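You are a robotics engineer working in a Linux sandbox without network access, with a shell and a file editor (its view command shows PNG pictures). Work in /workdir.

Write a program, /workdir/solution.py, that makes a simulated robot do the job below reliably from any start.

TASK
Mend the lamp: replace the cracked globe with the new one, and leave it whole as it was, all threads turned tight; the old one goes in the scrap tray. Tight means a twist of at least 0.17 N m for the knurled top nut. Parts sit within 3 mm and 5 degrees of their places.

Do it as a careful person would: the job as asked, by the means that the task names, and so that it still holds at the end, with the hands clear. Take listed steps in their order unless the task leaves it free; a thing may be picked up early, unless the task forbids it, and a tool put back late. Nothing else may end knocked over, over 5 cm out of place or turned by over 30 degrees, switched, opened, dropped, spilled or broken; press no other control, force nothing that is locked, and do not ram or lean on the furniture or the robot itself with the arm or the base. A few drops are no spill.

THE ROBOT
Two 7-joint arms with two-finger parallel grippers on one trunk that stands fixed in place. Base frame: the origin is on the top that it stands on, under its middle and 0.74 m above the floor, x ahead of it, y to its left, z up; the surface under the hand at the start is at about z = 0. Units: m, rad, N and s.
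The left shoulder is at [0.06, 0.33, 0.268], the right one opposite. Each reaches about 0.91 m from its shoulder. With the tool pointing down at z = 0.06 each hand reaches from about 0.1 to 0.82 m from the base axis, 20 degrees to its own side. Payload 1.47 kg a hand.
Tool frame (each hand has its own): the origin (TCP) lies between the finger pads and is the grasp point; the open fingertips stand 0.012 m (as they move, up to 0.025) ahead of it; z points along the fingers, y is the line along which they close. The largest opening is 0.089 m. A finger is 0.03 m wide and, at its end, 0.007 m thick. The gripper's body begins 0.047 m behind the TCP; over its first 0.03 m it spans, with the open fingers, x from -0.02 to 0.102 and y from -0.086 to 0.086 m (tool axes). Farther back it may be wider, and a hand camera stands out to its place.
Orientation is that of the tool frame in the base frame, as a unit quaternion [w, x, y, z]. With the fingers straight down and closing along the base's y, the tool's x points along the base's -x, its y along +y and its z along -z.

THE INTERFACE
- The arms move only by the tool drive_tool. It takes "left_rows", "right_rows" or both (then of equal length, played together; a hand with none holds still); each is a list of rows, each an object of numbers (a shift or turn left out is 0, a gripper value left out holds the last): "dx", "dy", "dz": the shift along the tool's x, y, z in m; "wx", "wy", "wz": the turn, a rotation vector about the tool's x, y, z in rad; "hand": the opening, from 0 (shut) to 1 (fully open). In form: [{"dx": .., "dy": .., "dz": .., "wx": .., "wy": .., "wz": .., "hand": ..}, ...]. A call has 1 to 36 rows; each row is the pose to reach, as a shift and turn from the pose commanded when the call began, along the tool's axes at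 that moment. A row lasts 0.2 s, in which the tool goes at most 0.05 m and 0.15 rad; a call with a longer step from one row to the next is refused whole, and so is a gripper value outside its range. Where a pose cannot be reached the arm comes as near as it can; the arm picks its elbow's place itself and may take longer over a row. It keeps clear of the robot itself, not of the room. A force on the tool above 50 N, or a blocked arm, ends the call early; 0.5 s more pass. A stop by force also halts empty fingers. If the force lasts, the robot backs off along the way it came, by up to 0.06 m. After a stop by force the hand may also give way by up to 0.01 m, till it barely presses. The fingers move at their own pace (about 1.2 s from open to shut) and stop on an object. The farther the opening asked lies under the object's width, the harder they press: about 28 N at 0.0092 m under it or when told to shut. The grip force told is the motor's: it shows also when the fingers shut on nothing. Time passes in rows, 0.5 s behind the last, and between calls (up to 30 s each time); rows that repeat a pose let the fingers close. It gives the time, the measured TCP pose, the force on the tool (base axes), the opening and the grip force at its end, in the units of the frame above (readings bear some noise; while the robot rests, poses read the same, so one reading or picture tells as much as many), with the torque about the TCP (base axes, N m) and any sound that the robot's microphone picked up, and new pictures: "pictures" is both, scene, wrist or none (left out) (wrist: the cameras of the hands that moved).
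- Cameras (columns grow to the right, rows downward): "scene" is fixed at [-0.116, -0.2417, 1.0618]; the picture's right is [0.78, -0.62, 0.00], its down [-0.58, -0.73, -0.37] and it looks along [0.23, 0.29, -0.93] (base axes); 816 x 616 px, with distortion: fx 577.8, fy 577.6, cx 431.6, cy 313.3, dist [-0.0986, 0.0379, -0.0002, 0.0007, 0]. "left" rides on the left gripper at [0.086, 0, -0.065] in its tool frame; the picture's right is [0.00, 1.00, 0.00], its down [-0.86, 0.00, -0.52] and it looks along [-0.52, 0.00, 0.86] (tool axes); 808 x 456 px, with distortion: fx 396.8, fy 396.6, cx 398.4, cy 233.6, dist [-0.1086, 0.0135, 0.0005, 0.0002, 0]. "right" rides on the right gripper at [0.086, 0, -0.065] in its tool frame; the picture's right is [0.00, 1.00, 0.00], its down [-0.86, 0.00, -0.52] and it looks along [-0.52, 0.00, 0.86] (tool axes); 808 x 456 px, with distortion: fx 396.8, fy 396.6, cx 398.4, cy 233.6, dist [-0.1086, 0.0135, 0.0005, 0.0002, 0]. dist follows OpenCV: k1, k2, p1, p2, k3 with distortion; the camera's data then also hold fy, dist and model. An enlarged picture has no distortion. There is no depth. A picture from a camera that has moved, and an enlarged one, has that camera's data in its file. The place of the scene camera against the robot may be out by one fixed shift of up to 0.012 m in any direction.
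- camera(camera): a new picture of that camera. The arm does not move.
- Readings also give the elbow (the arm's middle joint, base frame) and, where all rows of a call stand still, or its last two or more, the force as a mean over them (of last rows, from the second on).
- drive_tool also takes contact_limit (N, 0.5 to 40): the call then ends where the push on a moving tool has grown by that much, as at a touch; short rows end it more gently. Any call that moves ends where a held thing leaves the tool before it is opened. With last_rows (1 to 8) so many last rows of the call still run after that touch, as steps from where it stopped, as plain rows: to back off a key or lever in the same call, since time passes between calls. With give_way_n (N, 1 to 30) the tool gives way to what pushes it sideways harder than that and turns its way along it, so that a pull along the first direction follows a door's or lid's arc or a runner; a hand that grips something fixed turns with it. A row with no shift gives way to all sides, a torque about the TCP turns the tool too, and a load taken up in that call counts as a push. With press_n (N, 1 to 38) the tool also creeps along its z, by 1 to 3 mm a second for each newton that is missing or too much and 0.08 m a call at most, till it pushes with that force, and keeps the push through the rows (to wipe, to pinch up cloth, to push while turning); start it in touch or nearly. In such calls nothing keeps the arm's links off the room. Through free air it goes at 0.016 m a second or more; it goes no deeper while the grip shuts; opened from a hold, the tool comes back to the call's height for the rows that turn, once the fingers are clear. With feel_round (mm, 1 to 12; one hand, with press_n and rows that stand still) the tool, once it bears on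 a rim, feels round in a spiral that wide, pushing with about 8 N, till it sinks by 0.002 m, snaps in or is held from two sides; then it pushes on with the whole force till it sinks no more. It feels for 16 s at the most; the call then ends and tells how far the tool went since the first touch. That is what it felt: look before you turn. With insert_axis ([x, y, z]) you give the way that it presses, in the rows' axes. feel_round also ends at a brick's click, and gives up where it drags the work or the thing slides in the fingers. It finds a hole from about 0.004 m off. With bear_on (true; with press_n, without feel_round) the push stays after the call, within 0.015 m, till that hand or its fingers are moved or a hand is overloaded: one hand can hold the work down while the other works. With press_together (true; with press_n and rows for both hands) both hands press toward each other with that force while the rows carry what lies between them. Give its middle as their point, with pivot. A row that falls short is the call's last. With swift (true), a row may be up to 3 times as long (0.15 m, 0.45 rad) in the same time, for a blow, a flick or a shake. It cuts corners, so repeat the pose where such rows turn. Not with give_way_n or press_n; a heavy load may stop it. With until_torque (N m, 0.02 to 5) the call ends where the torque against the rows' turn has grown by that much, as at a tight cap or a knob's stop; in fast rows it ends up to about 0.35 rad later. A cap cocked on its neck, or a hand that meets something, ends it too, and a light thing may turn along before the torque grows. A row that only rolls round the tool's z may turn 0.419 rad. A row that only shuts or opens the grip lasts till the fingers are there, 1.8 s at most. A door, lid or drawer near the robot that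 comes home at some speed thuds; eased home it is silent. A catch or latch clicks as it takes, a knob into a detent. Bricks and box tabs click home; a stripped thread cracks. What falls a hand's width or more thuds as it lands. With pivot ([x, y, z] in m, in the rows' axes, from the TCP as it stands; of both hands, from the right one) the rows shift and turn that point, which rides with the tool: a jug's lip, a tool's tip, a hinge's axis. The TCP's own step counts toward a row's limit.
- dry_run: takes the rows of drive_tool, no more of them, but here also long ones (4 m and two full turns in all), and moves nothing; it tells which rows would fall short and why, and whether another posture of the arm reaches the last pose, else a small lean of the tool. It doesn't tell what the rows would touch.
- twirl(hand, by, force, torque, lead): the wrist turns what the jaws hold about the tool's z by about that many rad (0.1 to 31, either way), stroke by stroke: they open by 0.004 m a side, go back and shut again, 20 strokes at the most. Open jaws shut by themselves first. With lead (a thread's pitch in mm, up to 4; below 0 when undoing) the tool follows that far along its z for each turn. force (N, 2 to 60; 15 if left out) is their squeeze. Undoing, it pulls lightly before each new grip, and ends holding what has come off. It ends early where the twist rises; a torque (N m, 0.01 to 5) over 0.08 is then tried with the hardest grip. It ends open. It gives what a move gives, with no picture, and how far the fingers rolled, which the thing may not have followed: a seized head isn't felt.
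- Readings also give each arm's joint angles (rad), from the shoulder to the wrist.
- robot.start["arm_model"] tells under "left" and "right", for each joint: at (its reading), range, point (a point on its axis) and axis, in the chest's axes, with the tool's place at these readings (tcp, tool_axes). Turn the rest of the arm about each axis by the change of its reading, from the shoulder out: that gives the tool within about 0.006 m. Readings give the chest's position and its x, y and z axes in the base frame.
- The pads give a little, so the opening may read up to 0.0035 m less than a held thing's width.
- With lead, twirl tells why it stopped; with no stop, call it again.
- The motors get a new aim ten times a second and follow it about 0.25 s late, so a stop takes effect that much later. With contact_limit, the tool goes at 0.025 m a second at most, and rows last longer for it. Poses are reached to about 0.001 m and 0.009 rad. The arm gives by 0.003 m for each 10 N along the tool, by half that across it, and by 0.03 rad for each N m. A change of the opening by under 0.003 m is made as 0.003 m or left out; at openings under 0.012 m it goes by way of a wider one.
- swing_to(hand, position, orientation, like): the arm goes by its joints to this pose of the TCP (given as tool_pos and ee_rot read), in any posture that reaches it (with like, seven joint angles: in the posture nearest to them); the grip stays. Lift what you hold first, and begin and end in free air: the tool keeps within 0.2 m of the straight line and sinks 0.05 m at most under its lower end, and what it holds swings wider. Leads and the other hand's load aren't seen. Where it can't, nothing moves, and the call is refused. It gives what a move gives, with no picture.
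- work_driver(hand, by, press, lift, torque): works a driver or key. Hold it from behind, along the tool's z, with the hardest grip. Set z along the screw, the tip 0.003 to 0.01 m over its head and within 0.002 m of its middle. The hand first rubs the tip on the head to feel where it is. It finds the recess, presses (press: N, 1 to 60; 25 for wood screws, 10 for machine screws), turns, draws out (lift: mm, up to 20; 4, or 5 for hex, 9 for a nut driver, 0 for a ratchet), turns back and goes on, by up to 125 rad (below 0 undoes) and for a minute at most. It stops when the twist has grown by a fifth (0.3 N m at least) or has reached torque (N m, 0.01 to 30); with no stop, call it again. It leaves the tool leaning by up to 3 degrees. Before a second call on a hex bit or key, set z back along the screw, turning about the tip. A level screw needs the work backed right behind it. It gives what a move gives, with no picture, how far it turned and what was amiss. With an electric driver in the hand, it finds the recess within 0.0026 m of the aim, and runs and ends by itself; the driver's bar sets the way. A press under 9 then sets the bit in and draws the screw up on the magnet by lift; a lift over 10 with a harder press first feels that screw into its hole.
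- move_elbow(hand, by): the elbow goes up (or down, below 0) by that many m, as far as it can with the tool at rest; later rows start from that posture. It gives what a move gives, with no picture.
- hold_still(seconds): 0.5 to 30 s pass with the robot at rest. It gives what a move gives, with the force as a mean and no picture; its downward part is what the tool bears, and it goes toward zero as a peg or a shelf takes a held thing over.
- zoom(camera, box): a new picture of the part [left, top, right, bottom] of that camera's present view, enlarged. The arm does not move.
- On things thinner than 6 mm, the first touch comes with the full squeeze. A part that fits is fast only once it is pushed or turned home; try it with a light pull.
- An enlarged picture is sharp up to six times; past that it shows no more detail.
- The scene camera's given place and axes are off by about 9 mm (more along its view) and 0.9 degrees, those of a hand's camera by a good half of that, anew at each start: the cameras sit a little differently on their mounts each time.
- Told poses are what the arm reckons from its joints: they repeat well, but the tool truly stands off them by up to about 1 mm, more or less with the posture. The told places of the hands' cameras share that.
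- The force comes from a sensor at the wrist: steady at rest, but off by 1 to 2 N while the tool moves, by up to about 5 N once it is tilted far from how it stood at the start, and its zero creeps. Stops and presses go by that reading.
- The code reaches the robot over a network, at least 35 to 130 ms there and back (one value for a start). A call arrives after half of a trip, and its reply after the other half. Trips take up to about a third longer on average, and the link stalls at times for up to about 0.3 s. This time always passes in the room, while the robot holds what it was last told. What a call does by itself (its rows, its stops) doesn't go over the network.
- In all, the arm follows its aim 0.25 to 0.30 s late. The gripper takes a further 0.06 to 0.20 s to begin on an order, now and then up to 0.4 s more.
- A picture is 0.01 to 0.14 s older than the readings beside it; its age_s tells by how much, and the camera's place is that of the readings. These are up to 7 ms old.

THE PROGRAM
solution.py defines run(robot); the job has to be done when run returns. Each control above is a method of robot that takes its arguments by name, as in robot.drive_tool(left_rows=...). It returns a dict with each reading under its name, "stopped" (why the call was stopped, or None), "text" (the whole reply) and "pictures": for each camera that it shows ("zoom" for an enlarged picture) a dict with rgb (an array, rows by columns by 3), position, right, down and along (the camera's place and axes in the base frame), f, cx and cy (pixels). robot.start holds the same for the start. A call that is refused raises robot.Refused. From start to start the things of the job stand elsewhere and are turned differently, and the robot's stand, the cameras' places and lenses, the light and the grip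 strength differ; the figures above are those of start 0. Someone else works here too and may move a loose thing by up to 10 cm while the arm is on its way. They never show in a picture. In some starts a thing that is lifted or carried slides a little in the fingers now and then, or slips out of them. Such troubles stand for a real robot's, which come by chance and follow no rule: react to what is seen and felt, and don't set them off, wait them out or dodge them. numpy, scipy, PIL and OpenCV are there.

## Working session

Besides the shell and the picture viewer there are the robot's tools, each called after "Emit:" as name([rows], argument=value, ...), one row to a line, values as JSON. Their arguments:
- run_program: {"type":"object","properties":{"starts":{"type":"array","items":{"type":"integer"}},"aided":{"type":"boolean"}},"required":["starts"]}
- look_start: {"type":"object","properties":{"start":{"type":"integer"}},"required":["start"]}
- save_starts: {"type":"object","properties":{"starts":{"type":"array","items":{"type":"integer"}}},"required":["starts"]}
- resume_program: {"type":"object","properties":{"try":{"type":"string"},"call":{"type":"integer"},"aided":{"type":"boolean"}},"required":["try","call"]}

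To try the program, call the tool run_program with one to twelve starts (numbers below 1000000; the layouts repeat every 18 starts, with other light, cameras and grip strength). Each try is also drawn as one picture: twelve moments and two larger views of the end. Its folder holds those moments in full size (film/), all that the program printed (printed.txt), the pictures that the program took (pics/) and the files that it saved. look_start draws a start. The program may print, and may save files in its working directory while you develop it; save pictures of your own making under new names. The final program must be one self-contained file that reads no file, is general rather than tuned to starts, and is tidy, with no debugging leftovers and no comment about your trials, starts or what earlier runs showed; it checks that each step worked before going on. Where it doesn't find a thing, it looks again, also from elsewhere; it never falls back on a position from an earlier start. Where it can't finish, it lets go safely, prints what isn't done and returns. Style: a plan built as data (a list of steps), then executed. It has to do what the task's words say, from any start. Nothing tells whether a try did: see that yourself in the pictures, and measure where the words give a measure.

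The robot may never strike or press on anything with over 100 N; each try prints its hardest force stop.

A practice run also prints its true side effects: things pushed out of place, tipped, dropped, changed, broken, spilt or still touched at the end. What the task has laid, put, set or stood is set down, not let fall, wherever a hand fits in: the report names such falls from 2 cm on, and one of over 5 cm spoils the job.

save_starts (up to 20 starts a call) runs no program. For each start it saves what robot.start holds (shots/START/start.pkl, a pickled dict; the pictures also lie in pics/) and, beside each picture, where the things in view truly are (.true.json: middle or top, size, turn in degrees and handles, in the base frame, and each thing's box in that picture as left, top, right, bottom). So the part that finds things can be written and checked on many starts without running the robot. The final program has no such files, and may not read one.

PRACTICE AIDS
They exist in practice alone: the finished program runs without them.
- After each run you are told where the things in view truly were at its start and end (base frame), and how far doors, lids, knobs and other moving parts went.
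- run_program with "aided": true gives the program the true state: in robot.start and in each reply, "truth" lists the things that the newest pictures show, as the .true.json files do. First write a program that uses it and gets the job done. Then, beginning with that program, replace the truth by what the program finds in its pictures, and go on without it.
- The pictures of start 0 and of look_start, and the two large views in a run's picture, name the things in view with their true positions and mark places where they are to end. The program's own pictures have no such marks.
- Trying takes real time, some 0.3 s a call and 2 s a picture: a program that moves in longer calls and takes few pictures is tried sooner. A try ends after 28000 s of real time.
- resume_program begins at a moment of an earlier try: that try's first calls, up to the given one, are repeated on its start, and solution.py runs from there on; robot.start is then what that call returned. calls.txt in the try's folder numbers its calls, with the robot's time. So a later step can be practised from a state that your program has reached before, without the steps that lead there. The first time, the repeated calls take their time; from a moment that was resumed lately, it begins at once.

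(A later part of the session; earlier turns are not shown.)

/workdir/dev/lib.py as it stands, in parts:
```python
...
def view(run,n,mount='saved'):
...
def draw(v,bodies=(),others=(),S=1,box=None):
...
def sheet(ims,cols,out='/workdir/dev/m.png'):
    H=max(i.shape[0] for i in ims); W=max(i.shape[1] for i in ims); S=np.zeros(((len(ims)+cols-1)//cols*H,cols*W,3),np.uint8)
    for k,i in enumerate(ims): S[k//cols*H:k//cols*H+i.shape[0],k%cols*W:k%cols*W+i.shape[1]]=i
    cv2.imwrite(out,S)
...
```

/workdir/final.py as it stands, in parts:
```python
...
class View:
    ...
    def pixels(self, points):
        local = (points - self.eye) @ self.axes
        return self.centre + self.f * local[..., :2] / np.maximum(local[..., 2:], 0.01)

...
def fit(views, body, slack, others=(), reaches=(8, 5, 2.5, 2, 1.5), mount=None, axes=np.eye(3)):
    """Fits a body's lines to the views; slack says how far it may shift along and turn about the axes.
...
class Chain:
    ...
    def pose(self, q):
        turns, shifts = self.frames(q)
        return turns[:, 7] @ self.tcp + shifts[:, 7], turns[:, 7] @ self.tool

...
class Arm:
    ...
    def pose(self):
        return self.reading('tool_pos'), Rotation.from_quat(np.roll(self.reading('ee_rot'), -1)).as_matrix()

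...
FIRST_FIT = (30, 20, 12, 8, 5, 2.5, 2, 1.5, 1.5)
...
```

```bash
cd /workdir; grep -h -A1 "fit nut" runs/024*/log.txt | grep "fit nut" | grep -v "d\[[-0-9.]* [-0-9.]* 0.0\] tilt\[-\?0 -\?0\]" | cut -c1-120; cat > dev/t13.py <<'E'
exec(open('/workdir/dev/lib.py').read())
ims=[]
for run,n in (('024_start45',33),('024_start37',11),('024_start48',33)):
    v=view(run,n); th=v.held; ax=v.pose[1]
    a=fit([v],th,[0.0005,0.0015,0.001,0,0,0],(),FIRST_FIT[3:],axes=ax)[0]
    b=fit([v],th,[0.004,0.0015,0.006,0.005,0.06,0],(),FIRST_FIT,axes=ax)[0]
    c=v.pixels(th.middle).astype(int); box=(c[0]-70,c[1]-65,c[0]+70,c[1]+65)
    ims+= [draw(v,[a],S=3,box=box),draw(v,[b],S=3,box=box)]
sheet(ims[::2]+ims[1::2],3)
E
python3 dev/t13.py
```

```text
    fit nut v[11] foot[289.8 -75.4 313.3] d[-0.1 0.8 -0.3] tilt[3 -3] found 0.42
    fit nut v[11] foot[289.0 -73.2 312.8] d[-1.9 -0.3 0.2] tilt[21 -19] found 0.75
    fit nut v[11] foot[545.1 -120.0 312.8] d[-0.0 -0.1 0.1] tilt[-2 -2] found 0.42
    fit nut v[11] foot[542.5 -119.8 310.6] d[-2.3 -0.2 2.3] tilt[25 -4] found 0.84
    fit nut v[33] foot[429.0 -204.9 244.8] d[-0.1 -0.5 -0.3] tilt[-1 2] found 0.56
    fit nut v[33] foot[428.0 -206.3 243.6] d[-1.6 -0.4 0.9] tilt[15 19] found 0.80
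    fit nut v[11] foot[290.0 -224.6 152.6] d[-0.1 -0.1 -0.4] tilt[1 -2] found 0.28
    fit nut v[11] foot[287.9 -226.1 150.9] d[-2.6 -0.1 1.3] tilt[0 -2] found 0.84
    fit nut v[32] foot[290.7 -225.2 -0.0] d[-0.2 0.0 -0.0] tilt[0 -0] found 0.92
    fit nut v[33] foot[117.8 -151.0 244.8] d[-0.1 -0.1 -0.4] tilt[-0 -0] found 0.43
    fit nut v[33] foot[115.2 -151.6 242.3] d[-2.8 0.0 2.1] tilt[6 1] found 0.90
    fit nut v[11] foot[349.1 420.0 312.6] d[-0.0 -0.0 -0.2] tilt[3 0] found 0.51
    fit nut v[11] foot[349.5 418.4 311.1] d[-1.5 -0.1 1.3] tilt[-3 18] found 0.84
    fit nut v[33] foot[428.0 289.7 244.2] d[-0.0 -0.5 -0.0] tilt[-0 -0] found 0.41
    fit nut v[33] foot[430.0 288.0 241.4] d[-2.5 -0.4 2.8] tilt[-10 9] found 0.87
    fit nut v[11] foot[259.4 30.0 312.9] d[-0.0 -0.6 0.1] tilt[-1 2] found 0.68
    fit nut v[11] foot[260.4 30.7 311.8] d[-1.1 -0.6 1.2] tilt[-9 -3] found 0.64
    fit nut v[33] foot[79.7 154.6 245.0] d[0.1 -1.1 0.4] tilt[2 -1] found 0.71
    fit nut v[33] foot[80.8 155.4 243.6] d[-1.2 -0.9 1.8] tilt[-7 -7] found 0.84
    fit nut v[11] foot[365.2 -30.1 312.7] d[0.1 -0.2 0.5] tilt[0 3] found 0.45
    fit nut v[11] foot[365.3 -27.8 311.1] d[-1.9 -0.2 2.1] tilt[-1 -26] found 0.79
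```

View /workdir/dev/m.png

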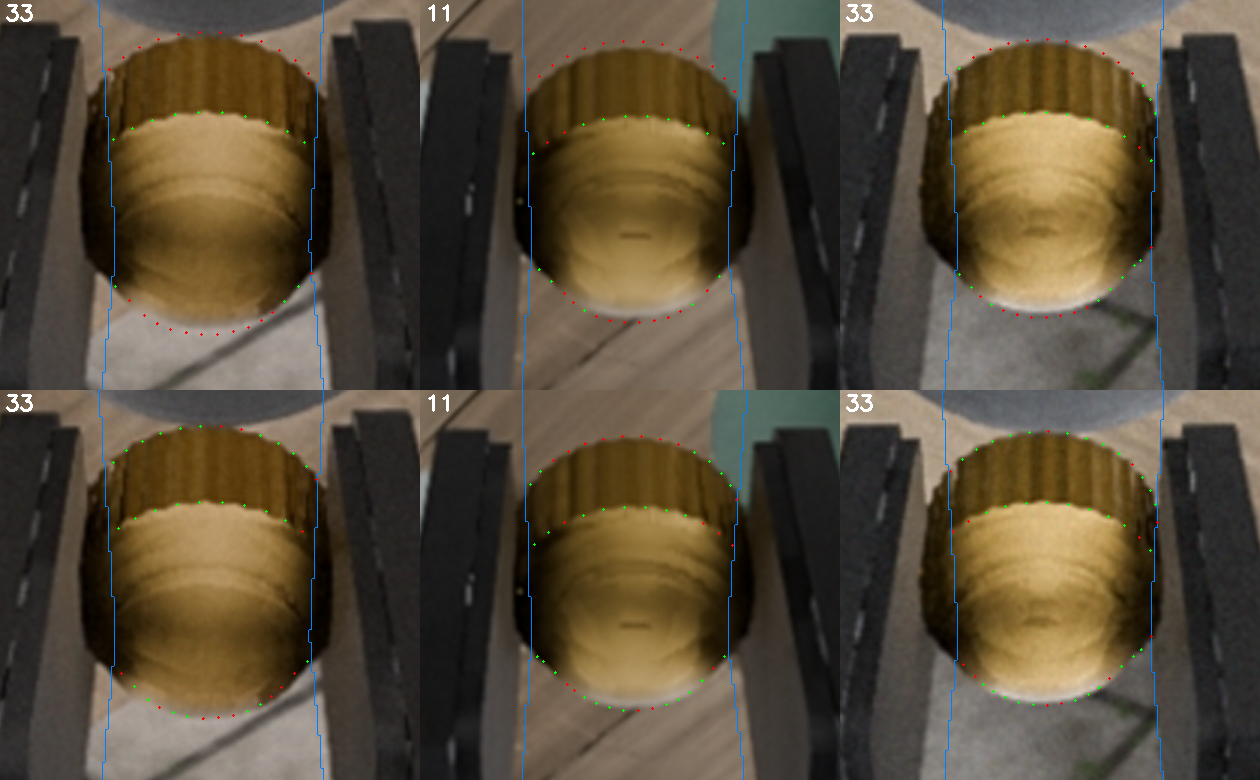

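```bash
cd /workdir; ls; wc -l src/*.py; cat build.sh; cat src/a_head.py src/b_shapes.py
```

```text
__pycache__
build.sh
dev
final.py
pics
runs
shots
solution.py
src
start0
   47 src/a_head.py
  153 src/b_shapes.py
  163 src/c_vision.py
   68 src/d_search.py
   99 src/e_chain.py
   52 src/f_room.py
  127 src/g_route.py
  141 src/h_arm.py
  208 src/i_job.py
  414 src/j_work.py
 1472 total
#!/bin/sh
cd /workdir
cat src/*.py > final.py
if [ "$1" = final ]; then cp final.py solution.py; else cat final.py dev/dbg.py > solution.py; fi
python3 -m py_compile solution.py && wc -l solution.py
"""Mend the lamp: strip it, swap the cracked globe for the new one, and build it up again."""
import itertools
from collections import namedtuple
from contextlib import suppress

import cv2
import numpy as np
from scipy import ndimage
from scipy.sparse.csgraph import dijkstra
from scipy.spatial.transform import Rotation

UP = np.array([0.0, 0.0, 1.0])
DOWNWARD = np.diag([-1.0, 1.0, -1.0])
CIRCLE = np.array([(np.cos(a), np.sin(a)) for a in np.arange(20) * np.pi / 10])


class Trouble(Exception):
    """A step did not work out as it should."""


def unit(v):
    return v / np.linalg.norm(v, axis=-1, keepdims=True)


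def turned(rotvec):
    return Rotation.from_rotvec(rotvec).as_matrix()


def roll_between(axes, other_axes):
    turn = axes.T @ other_axes
    return np.arctan2(turn[1, 0], turn[0, 0])


def ramp(x, low, high):
    return np.clip((x - low) / (high - low), 0, 1)


def frame_of(axis):
    """Three axes as columns, the last along the given one."""
    first = unit(np.cross([0, 1, 0] if abs(axis[1]) < 0.9 else [1, 0, 0], axis))
    return np.column_stack([first, np.cross(axis, first), axis])


def fingertip(width):
    """How far the fingertips stand ahead of the TCP at this opening."""
    return np.sqrt(0.055 ** 2 - (width / 2 - 0.009) ** 2) - 0.030


# ---------------------------------------------------------------- shapes

WOOD, GREEN, BRASS, SLATE, GLASS, AMBER, BLUE, STEEL = range(8)


class Solid:
    """A body of revolution. Its outline is (radius, height) in mm, anticlockwise; creases are corners that show."""

    def __init__(self, colour, outline, creases=()):
        self.colour = colour
        self.r, self.z = np.array(outline, float).T / 1000
        self.radius, self.height, self.bore = self.r.max(), self.z.max(), self.r.min()
        self.crease = np.isin(np.arange(len(outline)), creases)
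        self.dr, self.dz = np.roll(self.r, -1) - self.r, np.roll(self.z, -1) - self.z
        section = np.zeros((int(self.height * 4000) + 5, int(self.radius * 4000) + 5), np.uint8)
        cv2.fillPoly(section, [np.round(np.c_[self.r, self.z] * 4000 + [0, 2]).astype(np.int32)], 1)
        self.section = cv2.erode(section, np.ones((5, 5), np.uint8)).astype(bool)

    def holds(self, points):
        row = np.clip(points[..., 2] * 4000 + 2.5, 0, self.section.shape[0] - 1).astype(int)
        column = np.minimum(np.hypot(points[..., 0], points[..., 1]) * 4000 + 0.5, self.section.shape[1] - 1)
        return self.section[row, column.astype(int)]

    def edges(self, eye):
        """Points and tangents of the lines that an eye sees on it, all in its own frame."""
        reach, bearing = np.hypot(eye[0], eye[1]), np.arctan2(eye[1], eye[0])
        points, tangents = [], []
        for i in np.flatnonzero(self.r > 0.001):
            angle = np.linspace(0, 2 * np.pi, int(24 + 1200 * self.r[i]), endpoint=False)
            before, after = (self.dz[k] * (reach * np.cos(angle - bearing) - self.r[i])
                             > self.dr[k] * (eye[2] - self.z[i]) for k in (i - 1, i))
            angle = angle[(before | after) if self.crease[i] else (before != after)]
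            points.append(np.c_[self.r[i] * np.cos(angle), self.r[i] * np.sin(angle), self.z[i] + 0 * angle])
            tangents.append(np.c_[-np.sin(angle), np.cos(angle), 0 * angle])
        for i in np.flatnonzero((self.dz > 0.001) & (self.r > 0.001)):
            graze = (self.r[i] + self.dr[i] / self.dz[i] * (eye[2] - self.z[i])) / max(reach, 1e-6)
            count = int(1 + np.hypot(self.dr[i], self.dz[i]) / 0.004)
            for angle in bearing + np.array([1, -1]) * np.arccos(graze) if abs(graze) < 1 else ():
                flat = np.array([np.cos(angle), np.sin(angle), 0])
                side = self.dr[i] * flat + self.dz[i] * UP
                points.append(self.r[i] * flat + self.z[i] * UP + np.outer((np.arange(count) + 0.5) / count, side))
                tangents.append(np.tile(unit(side), (count, 1)))
        return np.vstack(points), np.vstack(tangents)


class Body:
    """Solids that move as one, each as (solid, height of its foot), with the place of the foot and the axis."""

    def __init__(self, solids, foot, axis=UP):
        self.solids, self.foot, self.axis = solids, np.array(foot, float), np.array(axis, float)
        self.radius = max(solid.radius for solid, _ in solids)
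        self.height = max(solid.height + lift for solid, lift in solids)
        self.colour = solids[0][0].colour
        self.hollow = min(solid.bore for solid, _ in solids) > 0.01

    @property
    def middle(self):
        return self.foot + self.axis * self.height / 2

    def moved(self, shift, turn=(0, 0, 0)):
        axis = turned(turn) @ self.axis if np.any(turn) else self.axis
        return Body(self.solids, self.middle + shift - axis * self.height / 2, axis)

    def hides(self, points, eye):
        """Which of the points it hides from the eye."""
        axes = frame_of(self.axis)
        start, way = (points - self.foot) @ axes, unit(eye - points) @ axes
        steps = np.cumsum(np.linspace(0.0005, 0.004, 120))
        path = start[:, None] + way[:, None] * steps[:, None]
        return np.any([solid.holds(path - lift * UP).any(1) for solid, lift in self.solids], 0)

    def edges(self, eye):
        """Points, tangents, outward directions and colours of its lines."""
        axes = frame_of(self.axis)
        found = []
        for solid, lift in self.solids:
            points, tangents = solid.edges((eye - self.foot) @ axes - lift * UP)
            outward = points - UP * solid.height / 2
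            found.append(((points + lift * UP) @ axes.T + self.foot, tangents @ axes.T, outward @ axes.T,
                          np.full(len(points), solid.colour)))
        return [np.concatenate(column) for column in zip(*found)]

    def rings(self, radii, heights):
        ring = CIRCLE @ frame_of(self.axis)[:, :2].T
        return self.foot + np.multiply.outer(radii, ring) + np.multiply.outer(heights, self.axis)[:, None]

    def drums(self):
        """Upright cylinders that hold it, as (x, y, radius, bottom, top)."""
        if self.axis[2] < 0.95:
            return [(*self.middle[:2], np.hypot(self.radius, self.height / 2), 0, self.middle[2] + self.radius)]
        return [(*self.foot[:2], solid.radius, self.foot[2] + lift, self.foot[2] + lift + solid.height)
                for solid, lift in self.solids]

    def mouths(self):
        return self.rings([self.solids[0][0].bore] * 2, [0, self.height])

    def patches(self):
        """Convex sets of points that draw it from the foot up, each with its colour."""
        for solid, lift in self.solids:
            rings = self.rings(solid.r, solid.z + lift)
            for i in np.flatnonzero(solid.dz > 0):
                yield solid.colour, rings[i:i + 2].reshape(-1, 3)


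class Tray(Body):
    """The scrap tray, as a block turned by a yaw."""
    axis, radius, height, hollow, colour = UP, 0.107, 0.04, False, BLUE

    def __init__(self, foot, yaw):
        self.foot, self.yaw = np.array(foot, float), yaw

    def moved(self, shift, turn=(0, 0, 0)):
        return Tray(self.foot + shift, self.yaw + turn[2])

    def drums(self):
        return [(*self.foot[:2], self.radius, 0, self.height)]

    def patches(self):
        corners = np.array(list(itertools.product((-0.084, 0.084), (-0.064, 0.064), (0, self.height))))
        yield BLUE, self.foot + corners @ turned(self.yaw * UP).T


TANK = Solid(GREEN, [(0, 0), (60, 0), (60, 32), (56.5, 45), (44, 55), (20, 63), (0, 63)])
GALLERY = Solid(BRASS, [(0, 0), (20, 0), (20, 26.5), (35, 26.5), (35, 39), (32, 39), (32, 31), (0, 31)], (4, 5))
ROD = Solid(STEEL, [(0, 0), (3, 0), (3, 127), (1.6, 130.5), (0, 130.5)])
GLOBE = [(26, 0), (29, 0), (29, 80), (26, 80)]
NEW_GLOBE, OLD_GLOBE = Solid(GLASS, GLOBE, (2, 3)), Solid(AMBER, GLOBE, (2, 3))
SHADE = Solid(GREEN, [(3.8, 0), (59, 0), (59, 1.2), (22, 27), (22, 43), (3.8, 43)], (4, 5))
COWL = Solid(SLATE, [(3.8, 0), (27, 0), (27, 8.9), (10, 14), (3.8, 14)], (2, 4))
NUT = Solid(BRASS, [(0, 0), (12.2, 0), (12.3, 11.7), (7.3, 19), (0, 19)], (2,))


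# Heights of a part's foot on the lamp (seat), where it first meets the lamp on its way down (entry), how far over
# its seat it may seem to stand and yet be home (leeway), and the height of the TCP over its foot (grip);
# the width that the jaws read on it, and the opening to go round it with.
Part = namedtuple('Part', 'solid seat entry leeway grip width opening')
PARTS = {
    'cracked globe': Part(OLD_GLOBE, 0.094, 0.103, 0.003, 0.088, 0.057, 0.089),
    'new globe': Part(NEW_GLOBE, 0.094, 0.103, 0.003, 0.088, 0.057, 0.089),
    'shade': Part(SHADE, 0.157, 0.185, 0.006, 0.0527, 0.0435, 0.068),
    'cowl': Part(COWL, 0.200, 0.2245, 0.006, 0.024, 0.0528, 0.074),
    'top nut': Part(NUT, 0.214, 0.2245, 0.0017, 0.0268, 0.024, 0.045),
}
ROD_TIP, THREAD_START, THREAD_PITCH, TRAY_FLOOR = 0.2245, 0.2202, 0.001, 0.004


def lamp_with(names, foot):
    return Body([(TANK, 0), (GALLERY, 0.063), (ROD, 0.094)] + [PARTS[name][:2] for name in names], foot)


def part_at(name, foot, axis=UP):
    return Body([(PARTS[name].solid, 0)], foot, axis)
```

```bash
cd /workdir; cat src/g_route.py src/h_arm.py
```

```text
# ---------------------------------------------------------------- planning (costs are in seconds)

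BLOCKED = 1000.0
OWN_ROOM, ELBOW_ROOM = 0.26, 0.035  # taken to be free round an arm's base; kept free between the arms


def strain(gap, margin=0.05):
    return 20 * np.maximum(1 - gap / margin, 0) ** 2


def duration(a, b):
    move = abs(a - b)
    return move.max(-1) + 0.4 * move[..., :6].sum(-1)


def ball_gap(centres, radii, others, other_radii):
    """The least gap between two sets of balls, for each posture."""
    square = np.sum(centres ** 2, -1)[..., None] + np.sum(others ** 2, -1)[..., None, :] \
        - 2 * centres @ np.swapaxes(others, -1, -2)
    return (np.sqrt(np.maximum(square, 0)) - radii[:, None] - other_radii).min((-1, -2))


class Planner:
    """Finds postures and routes for one arm with what it holds (extra: balls in the tool frame).
    Of the rest of the robot, the fixed balls bar the way, and the yielding ones make way at a cost."""

    def __init__(self, chain, extra, room, things, fixed, yielding, shunned):
        self.chain, self.extra, self.room, self.things = chain, extra, room, things
        self.fixed, self.yielding, self.shunned = fixed, yielding, np.reshape(shunned, (-1, 7))

    def crowding(self, q, target=None):
        """What it costs to be in these postures. With a target, the hand may touch that thing and the bench."""
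        centres, radii, link = self.chain.bulk(q, self.extra)
        moving, wary = link >= 2, (link >= 2) & ((link < 7) | (target is None))
        fixed, yielding = (ball_gap(centres[:, moving], radii[moving], x[:, :3], x[:, 3]) for x in (self.fixed, self.yielding))
        gaps = [fixed, (centres[:, wary, 2] - radii[wary]).min(1)]
        for outer, inner in ((link == 7, link <= 3), ((link == 5) | (link == 6), link <= 2)):
            gaps.append(ball_gap(centres[:, outer], radii[outer], centres[:, inner], radii[inner]))
        for name, thing in self.things.items():
            which = wary if name == target else moving
            x, y, z = np.moveaxis(centres[:, which], -1, 0)
            for at_x, at_y, radius, bottom, top in thing.drums():
                aside = np.maximum(np.hypot(x - at_x, y - at_y) - radius, 0)
                gaps.append((np.hypot(aside, z - np.clip(z, bottom, top)) - radii[which]).min(1))
        gap = np.min(gaps, 0)
        clutter, ground = self.room.gaps(centres[:, moving])
        ground = np.maximum(ground, OWN_ROOM - np.linalg.norm((centres[:, moving] - self.chain.base)[..., :2], axis=2))
        clutter, ground = ((x - radii[moving]).min(1) for x in (clutter, ground))
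        return BLOCKED * (gap < 0.004) + strain(gap) + strain(clutter) + 0.5 * strain(ground, 0.03) \
            + 12 * ramp(yielding, ELBOW_ROOM + 0.02, ELBOW_ROOM)

    def awkwardness(self, q):
        """The cost of working near joint limits, near full stretch, or as in a posture that has failed."""
        spare = np.minimum(q - self.chain.limits[0], self.chain.limits[1] - q).min(1)
        agility = np.linalg.svd(self.chain.motion(q)[2], compute_uv=False)[:, -1]
        return strain(spare, 0.45) + strain(agility, 0.11) + BLOCKED * (agility < 0.025) + self.ill_fame(q)

    def ill_fame(self, q):
        return 20 * np.sum(abs(q[:, None] - self.shunned).max(2) < 0.35, 1)

    def glide(self, q, position, roll=0.0, target=None):
        """Follows a straight move of the tool, with a roll, from these postures: its cost and the postures on the way."""
        start, axes = self.chain.pose(q)
        count = int(np.ceil(max(np.linalg.norm(position - start, axis=1).max() / 0.06, abs(roll) / 0.5, 1)))
        steps, lost = [q], np.zeros(len(q), bool)
        for share in np.arange(1, count + 1) / count:
            q, reached = self.chain.solve(q, start + share * (position - start), axes @ turned(share * roll * UP))
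            steps.append(q)
            lost |= ~reached
        cost = np.max([self.crowding(step, target) + self.awkwardness(step) for step in steps], 0)
        return cost + BLOCKED * lost, np.stack(steps, 1)

    def stations(self, place, low, high, target=None, roll=0.0):
        """Ways to work up and down over a place, with a roll at the low end.
        Returns their costs and their postures (station, step, joint), which run from the top down."""
        chain, bottom = self.chain, np.r_[place[:2], low]
        seeds = np.random.default_rng(0).uniform(*(0.7 * chain.limits + 0.3 * chain.limits.mean(0)), (160, 7))
        seeds[:, 0] = chain.sense * np.arctan2(*(bottom - chain.base)[1::-1])
        seeds[:60, 1:6] = [-0.3, 0, 2, 0, 1.3] + 0.5 * seeds[:60, 1:6] * [0, 1, 0, 0, 0]
        q, reached = chain.solve(seeds, bottom, DOWNWARD, rounds=30, any_roll=True)
        if not reached.any():
            return np.array([10 * BLOCKED]), chain.at[None, None]
        q = q[reached] * ([1] * 6 + [0])
        q = q[np.sort(np.unique(np.round(q / 0.3), axis=0, return_index=True)[1])]
        middles = np.arange(-6, 7) * 0.4 * (1 - abs(roll) / 5.5)
        q = (q[:, None] + np.outer(middles, np.eye(7)[6])).reshape(-1, 7)
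        cost = self.crowding(q, target) + self.awkwardness(q) + 2 * abs(q[:, [2, 4]]).sum(1)
        q = q[np.argsort(cost)[:130]]
        if roll:
            q = self.glide(q, bottom, -roll / 2, target)[1][:, -1]
        cost, column = self.glide(q, np.r_[place[:2], high], 0.0, target)
        rolling, sweep = self.glide(q, bottom, roll, target)
        return np.maximum(cost, rolling) + 0.5 * abs(q[:, [2, 4]]).sum(1), np.concatenate([column[:, ::-1], sweep], 1)

    def leg_costs(self, starts, goals):
        counts = np.ceil(duration(starts, goals) / 0.16).astype(int) + 1
        q = np.vstack([np.linspace(a, b, n + 2)[1:-1] for a, b, n in zip(starts, goals, counts)])
        cost = np.concatenate([self.crowding(chunk) for chunk in np.array_split(q, len(q) // 150 + 1)])
        cost += self.ill_fame(q) + 60 * (1 + self.chain.pose(q)[1][:, 2, 2])
        return np.array([leg.max() + 0.1 * leg.sum() for leg in np.split(cost, np.cumsum(counts)[:-1])]) \
            + duration(starts, goals) + 1

    def route(self, start, goal):
        """The cheapest way found from one posture to another, as its cost and the postures to go by."""
        best = self.leg_costs(start[None], goal[None])[0], [start, goal]
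        fair = duration(start, goal) + 4 + 2 * self.crowding(np.array([start, goal])).max()
        for spread in (0.3, 0.7):
            if best[0] < fair + 20 * (spread > 0.5):
                break
            chance = np.random.default_rng(len(self.shunned))
            vias = start + np.outer(np.linspace(0, 1, 120), goal - start) + spread * chance.normal(size=(120, 7))
            places = self.chain.pose(vias)[0]
            places[:, 2] = np.clip(places[:, 2], 0.4, 0.55)
            vias[::2] = self.chain.solve(vias[::2], places[::2], DOWNWARD, any_roll=True)[0]
            vias = np.clip(vias, self.chain.limits[0] + 0.15, self.chain.limits[1] - 0.15)
            detour = self.crowding(vias) + 0.5 * self.awkwardness(vias) + duration(start, vias) + duration(vias, goal)
            nodes = np.vstack([start, vias[np.argsort(detour)[:int(12 + 20 * spread)]], goal])
            costs, pairs = np.zeros((len(nodes), len(nodes))), np.triu_indices(len(nodes), 1)
            costs[pairs] = self.leg_costs(nodes[pairs[0]], nodes[pairs[1]])
            total, before = dijkstra(costs, directed=False, indices=len(nodes) - 1, return_predecessors=True)
            order = [0]
            while before[order[-1]] >= 0:
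                order.append(before[order[-1]])
            if total[0] < best[0]:
                best = total[0], list(nodes[order])
        return best

# ---------------------------------------------------------------- an arm

FULL_OPENING = 0.089
GIVE = 0.0006  # how far the commanded pose lies beyond the tool for each newton of a press
ROW_KEYS = ('dx', 'dy', 'dz', 'wx', 'wy', 'wz')


class Slipped(Trouble):
    """The held part has left the fingers."""


class Arm:
    """Moves one arm, and keeps what it holds (load: its name; held: its body in the tool frame)."""

    def __init__(self, robot, readings, side):
        self.robot, self.readings, self.side = robot, readings, side
        self.chain = Chain(robot.start, side)
        self.aim, self.opening = self.pose, self.width
        self.load, self.held, self.shunned = None, None, []

    def reading(self, name):
        return np.array(self.readings[f'{self.side}_{name}'], float)

    @property
    def pose(self):
        return self.reading('tool_pos'), Rotation.from_quat(np.roll(self.reading('ee_rot'), -1)).as_matrix()

    @property
    def posture(self):
        return self.reading('joint angles')

    @property
    def width(self):
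        return float(self.reading('grip_width'))

    @property
    def holding(self):
        position, axes = self.pose
        return part_at(self.load, position + axes @ self.held.foot, axes @ self.held.axis)

    def hold(self, name, body):
        position, axes = self.pose
        self.load, self.held = name, part_at(name, (body.foot - position) @ axes, body.axis @ axes)

    def extra_balls(self):
        return np.vstack([finger_balls(self.width)] + ([body_balls(self.held)] if self.load else []))

    def bulk(self):
        centres, radii, link = self.chain.bulk(self.posture[None], self.extra_balls())
        return np.c_[centres[0], radii], link

    def call(self, control, **arguments):
        """Makes a call and keeps track of the commanded pose (aim); tells whether a limit asked for ended it."""
        try:
            reply = getattr(self.robot, control)(**arguments)
        except self.robot.Refused as refusal:
            raise Trouble(f'the {self.side} arm refused a move: {refusal}')
        self.readings.update(reply)
        (position, axes), (wanted, wanted_axes), stopped = self.pose, self.aim, reply['stopped'] or ''
        if 'measured' in stopped or control == 'twirl':
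            self.aim = self.pose
        elif stopped or 'press_n' in arguments:
            depth = GIVE * max(self.reading('ft_force')[2], 0) * ('press_n' in arguments)
            self.aim = np.r_[wanted[:2], position[2] - depth], wanted_axes @ turned(roll_between(wanted_axes, axes) * UP)
        if self.load and self.width < 0.6 * PARTS[self.load].width:
            raise Slipped(f'the {self.load} slipped out of the fingers')
        if stopped and 'asked' not in stopped and 'come off' not in stopped:
            raise Trouble(f'the {self.side} arm was stopped: {stopped}')
        return bool(stopped)

    def play(self, moves, **options):
        """Plays rows of shifts and turns from the commanded pose."""
        rows = [dict(zip(ROW_KEYS, map(float, move)), hand=self.opening / FULL_OPENING) for move in moves]
        position, axes = self.aim
        self.aim = position + axes @ moves[-1][:3], axes @ turned(moves[-1][3:])
        return self.call('drive_tool', **{f'{self.side}_rows': rows}, **options)

    def check_arrival(self):
        (position, axes), (wanted, wanted_axes) = self.pose, self.aim
        if np.linalg.norm(position - wanted) > 0.006 or np.linalg.norm(axes - wanted_axes) > 0.07:
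            self.aim = self.pose
            self.shunned.append(self.posture)
            raise Trouble(f'the {self.side} arm fell short')
        if abs(position[2] - wanted[2]) > 0.0012:
            self.aim = np.r_[wanted[:2], position[2]], wanted_axes

    def drive(self, position, axes=None, step=0.04, **options):
        start, start_axes = self.aim
        turn = Rotation.from_matrix(start_axes.T @ (start_axes if axes is None else axes)).as_rotvec()
        count = int(min(36, 1 + max(np.linalg.norm(position - start) / step, np.linalg.norm(turn) / 0.13)))
        stopped = self.play(np.outer(np.arange(1, count + 1) / count, np.r_[(position - start) @ start_axes, turn]),
                            **options)
        if not options:
            self.check_arrival()
        return stopped

    def rise_to(self, height, **options):
        return self.drive(np.r_[self.aim[0][:2], height], **options)

    def roll(self, angle, pauses, **options):
        """Rolls about the tool's z after some rows at rest."""
        shares = np.r_[np.zeros(pauses), np.linspace(0, 1, int(abs(angle) / 0.3) + 2)[1:]]
        return self.play(np.outer(shares, [0, 0, 0, 0, 0, angle]), **options)

    def bear(self, force, turn=0.0):
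        """A small step that brings the force on the gripping tool toward the one given, with a roll."""
        shift = (self.reading('ft_force') - force) * GIVE * [0.3, 0.3, 0.8]
        shift -= 0.3 * shift[2] * unit((self.chain.base - self.aim[0]) * [1, 1, 0])
        self.play([np.r_[shift @ self.aim[1], 0, 0, turn]])

    def twirl(self, by, **options):
        """Turns the nut between the fingers, stroke by stroke; tells whether it came to the end of its thread."""
        ended = self.call('twirl', hand=self.side, by=float(by), lead=float(1000 * THREAD_PITCH * np.sign(by)), **options)
        self.opening = self.width if self.reading('gripper_force') < 3 else 0.0
        return ended

    def set_jaws(self, opening):
        self.opening = opening
        self.play(np.zeros((1, 6)))

    def swing(self, goal):
        """Goes by the joints, in pieces along which the tool neither strays nor sinks much."""
        line = np.linspace(self.posture, goal, 25)
        places, axes = self.chain.pose(line)
        first = 0
        while first < len(line) - 1:
            for last in range(len(line) - 1, first, -1):
                piece = places[first:last + 1]
                stray = piece - np.linspace(piece[0], piece[-1], len(piece))
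                if np.linalg.norm(stray, axis=1).max() < 0.12 and piece[:, 2].min() > piece[[0, -1], 2].min() - 0.03:
                    break
            quaternion = np.roll(Rotation.from_matrix(axes[last]).as_quat(), 1)
            self.shunned.append(line[last])
            self.call('swing_to', hand=self.side, position=places[last].tolist(), orientation=quaternion.tolist(),
                      like=line[last].tolist())
            self.shunned.pop()
            self.aim, first = (places[last], axes[last]), last
            self.check_arrival()
            if abs(self.posture - line[last]).max() > 0.4:
                raise Trouble(f'the {self.side} arm took another posture than planned')
```

```bash
cd /workdir; cat src/i_job.py
```

```text
# ---------------------------------------------------------------- the job

Station = namedtuple('Station', 'arm cost postures roll')
TRAVEL_HEIGHT = 0.34
FIRST_FIT = (30, 20, 12, 8, 5, 2.5, 2, 1.5, 1.5)
ON_BENCH = np.array([0.01, 0.01, 0, 0, 0, 0])


class Moved(Trouble):
    """A thing is not where it was thought to be, so the step is planned anew."""


class Workshop:
    """Knows where things are, looks at them, and brings a hand over them."""

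    def __init__(self, robot):
        self.robot, self.readings = robot, dict(robot.start)
        self.arms = [Arm(robot, self.readings, side) for side in ('left', 'right')]
        self.first_places = [place for arm in self.arms for place in (arm.chain.base, arm.pose[0])]
        self.first_bulk = np.vstack([arm.bulk()[0][:, :3] for arm in self.arms])
        self.stack, self.things, self.mounts = ['cracked globe', 'shade', 'cowl', 'top nut'], {}, {}
        self.views = [(camera, self.look(camera, picture=picture)) for camera, picture in robot.start['pictures'].items()]
        self.room = None

    def other(self, arm):
        return self.arms[arm is self.arms[0]]

    def restack(self, stack):
        self.stack, self.things['lamp'] = stack, lamp_with(stack, self.things['lamp'].foot)

    # ---- looking

    def look(self, camera, focus=None, picture=None):
        view = View(picture or self.robot.camera(camera=camera)['pictures'][camera], self.mounts.get(camera))
        within = np.inf if focus is None else view.depth(focus.middle)
        view.cover_balls(MAST[:, :3], MAST[:, 3], within)
        for arm in self.arms:
            bulk, link = arm.bulk()
            if arm.side == camera:
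                view.cover_fingers(*arm.pose, arm.width, 0.002 if camera in self.mounts else 0.012)
                bulk = bulk[link < 5]
            view.cover_balls(bulk[:, :3], bulk[:, 3] + 0.004, within)
        return view

    def map_room(self):
        self.room = Room([view for _, view in self.views], self.things.values(), self.first_places, self.first_bulk)

    def matches(self, name, views, centre, reach):
        """Places where the views show that thing, best first, leaving out those that another thing takes up."""
        centre = centre * [1, 1, 0]
        if name == 'tray':
            bodies = [Tray(centre, yaw) for yaw in np.linspace(0, np.pi, 4 if reach > 0.3 else 10, endpoint=False)]
        else:
            bodies = [lamp_with(self.stack, centre) if name == 'lamp' else part_at(name, centre)]
        taken = [self.things[other] for other in ('lamp', 'tray') if other in self.things and other != name]
        return [body for score, body in search(views, bodies, reach) if score > 0.2
                and all(np.linalg.norm((body.foot - other.foot)[:2]) > 0.065 for other in taken)]

    def hunt(self, name, views):
        """Searches the whole bench for a thing: in the views given, then from one lookout after another."""
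        lookouts = itertools.product((0.0, -0.8, 0.8), self.arms)
        while True:
            found = self.matches(name, views, np.array([0.3, 0, 0]), 0.75)
            if found:
                self.things[name] = found[0]
                return
            bearing, arm = next(lookouts, (None, None))
            if arm is None:
                raise Trouble(f'the {name} is nowhere to be seen')
            if self.room is None:
                self.map_room()
            place = arm.chain.base + 0.42 * np.array([np.cos(bearing), np.sin(bearing), 0])
            station = self.station(arm, place, 0.44, [0.45], None, [0.0])
            if station.cost < 60:
                self.travel(station)
                views = [self.look(arm.side), self.look('scene')]

    def sight(self, arm, name, view=None):
        """Finds a thing under the hand exactly, and says so if it has moved far."""
        thought = self.things[name]
        view = view or self.look(arm.side, thought)
        seen = self.make_out(arm, name, view)
        if seen is None:
            self.rise(arm)
            self.hunt(name, [self.look(camera) for camera in ('scene', 'left', 'right')])
            raise Moved(f'the {name} was not under the hand')
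        self.things[name] = seen
        if arm.side not in self.mounts and name != 'tray' and np.linalg.norm(seen.foot - thought.foot) < 0.06:
            self.calibrate(arm, name, view)
            raise Moved(f'the {arm.side} camera is set')
        if np.linalg.norm(self.things[name].foot - thought.foot) > 0.025:
            raise Moved(f'the {name} stands elsewhere')
        return view

    def make_out(self, arm, name, view):
        thought, hiding = self.things[name], [arm.holding] if arm.load else []
        if name == 'tray' or arm.side not in self.mounts:
            for body in hiding:
                view.cover_body(body)
            return next(iter(self.matches(name, [view], thought.foot, 0.15)), None)
        body, _, found = fit([view], thought, ON_BENCH, hiding, FIRST_FIT[2:])
        if found > 0.5:
            return body
        fits = [fit([view], match, ON_BENCH, hiding, FIRST_FIT[1:])
                for match in self.matches(name, [view], thought.foot, 0.15)[:3]]
        body, _, found = max(fits + [(body, None, found)], key=lambda result: result[2])
        return body if found > 0.3 else None

    def calibrate(self, arm, name, first_view):
        """Finds how the hand's camera is mounted, from looks at one thing with the hand rolled to and fro."""
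        thing, views, top = self.things[name], [first_view], arm.aim[0]
        planner, low, facings = self.planner(arm, alone=False), thing.foot[2] + thing.height + 0.05, [0.0]
        rolls = np.arange(-7, 8) * 0.35
        for place in (np.r_[thing.foot[:2], max(low, top[2] - 0.17)], top):
            costs = [planner.glide(arm.posture[None], place, roll, name)[0][0] for roll in rolls]
            novelty = np.arccos(np.cos(np.subtract.outer(facings[-1] + rolls, facings))).min(1)
            roll = rolls[np.argmin(costs - 8 * novelty)]
            facings.append(facings[-1] + roll)
            arm.drive(place, arm.aim[1] @ turned(roll * UP))
            views.append(self.look(arm.side, thing))
        thing, mount, found = fit(views, thing, 2 * ON_BENCH, (), FIRST_FIT, np.zeros(6))
        if found < 0.3:
            raise Trouble(f'the {name} does not show clearly')
        self.things[name], self.mounts[arm.side] = thing, mount
        self.views += [(arm.side, view) for view in views]
        for camera, view in self.views:
            view.remount(self.mounts.get(camera))
        self.map_room()

    # ---- getting there

    def planner(self, arm, alone=True, extra=None):
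        """A planner for the arm; alone, it reckons that the other arm will make way."""
        (bulk, link), base = self.other(arm).bulk(), self.other(arm).chain.base
        fixed = np.vstack([bulk[link < 2], balls(base + 0.3 * UP, base + 0.42 * UP, 0.06)]) if alone else bulk
        return Planner(arm.chain, arm.extra_balls() if extra is None else extra, self.room, self.things,
                       np.vstack([MAST, fixed]), bulk[link >= 2], arm.shunned)

    def station(self, arm, place, low, highs, target, rolls=(0.0,), extra=None, coming_from=None):
        """The best way for an arm to work over a place; the first of the heights and rolls are the ones liked best."""
        planner, best = self.planner(arm, extra=extra), Station(arm, np.inf, None, 0.0)
        posture = arm.posture if coming_from is None else coming_from
        for roll, high in itertools.product(rolls, highs):
            makeshift = 12 * abs(roll - rolls[0]) + 60 * (highs[0] - high)
            if makeshift < best.cost - 8:
                costs, postures = planner.stations(place, low, high, target, roll)
                costs += makeshift + duration(posture, postures[:, 0])
                if costs.min() < best.cost:
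                    best = Station(arm, costs.min(), postures[costs.argmin()], roll)
        return best

    def travel(self, station):
        """Brings the arm to the top of a station, the other arm making way if it has to."""
        arm, goal = station.arm, station.postures[0]
        if station.cost >= BLOCKED:
            raise Trouble('the place is out of reach')
        cost, route = self.planner(arm).route(arm.posture, goal)
        try:
            if cost >= BLOCKED:
                raise Trouble('no clear way was found')
            needed = np.vstack([np.linspace(a, b, 8) for a, b in zip(route, route[1:])] + [station.postures])
            centres, radii, _ = arm.chain.bulk(needed, arm.extra_balls())
            self.make_way(self.other(arm), centres.reshape(-1, 3), np.tile(radii, len(needed)))
            for posture in route[1:]:
                arm.swing(posture)
        except Slipped:
            raise
        except Trouble:
            arm.shunned.append(goal)
            raise

    def make_way(self, arm, needed, needed_radii):
        def gap(postures):
            centres, radii, link = arm.chain.bulk(postures, arm.extra_balls())
            far = link >= 2
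            return np.array([ball_gap(row[far], radii[far], needed, needed_radii) for row in centres])

        present = gap(arm.posture[None])[0]
        if present > ELBOW_ROOM:
            return
        planner, chain = self.planner(arm, alone=False), arm.chain
        bearing, reach, height = np.array(list(itertools.product(np.arange(-2.6, 2.7, 0.2), (0.28, 0.42), (0.4, 0.55)))).T
        postures = np.tile([0, -0.3, 0, 2, 0, 1.3, np.clip(arm.posture[6], -2.3, 2.3)], (len(bearing), 1))
        postures[:, 0] = chain.sense * bearing
        places = chain.base + np.c_[reach * np.cos(bearing), reach * np.sin(bearing), height]
        postures = chain.solve(postures, places, DOWNWARD, rounds=10, any_roll=True)[0]
        gaps = gap(postures)
        costs = planner.crowding(postures) + 2 * strain(gaps, 0.25) + BLOCKED * (gaps < 0.01) + duration(arm.posture, postures)
        for k in np.argsort(costs)[:5]:
            if 0.01 < present > gaps[k] - 0.01:
                return
            cost, route = planner.route(arm.posture, postures[k])
            if max(cost, costs[k]) < BLOCKED:
                for posture in route[1:]:
                    arm.swing(posture)
                return
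        raise Trouble(f'the {arm.side} arm cannot make way')

    def rise(self, arm):
        """Takes the hand straight up toward the height for travel, as far as it goes with ease."""
        place, planner = arm.aim[0], self.planner(arm, alone=False)
        heights = np.arange(TRAVEL_HEIGHT, place[2] - 0.005, -0.01)
        if len(heights) > 1:
            places = place + np.outer(heights - place[2], UP)
            postures = planner.glide(np.tile(arm.posture, (len(heights), 1)), places)[1][:, -1]
            heights = arm.chain.pose(postures)[0][:, 2]
            arm.rise_to(heights[np.argmin(planner.crowding(postures) + planner.awkwardness(postures) - 200 * heights)])
```

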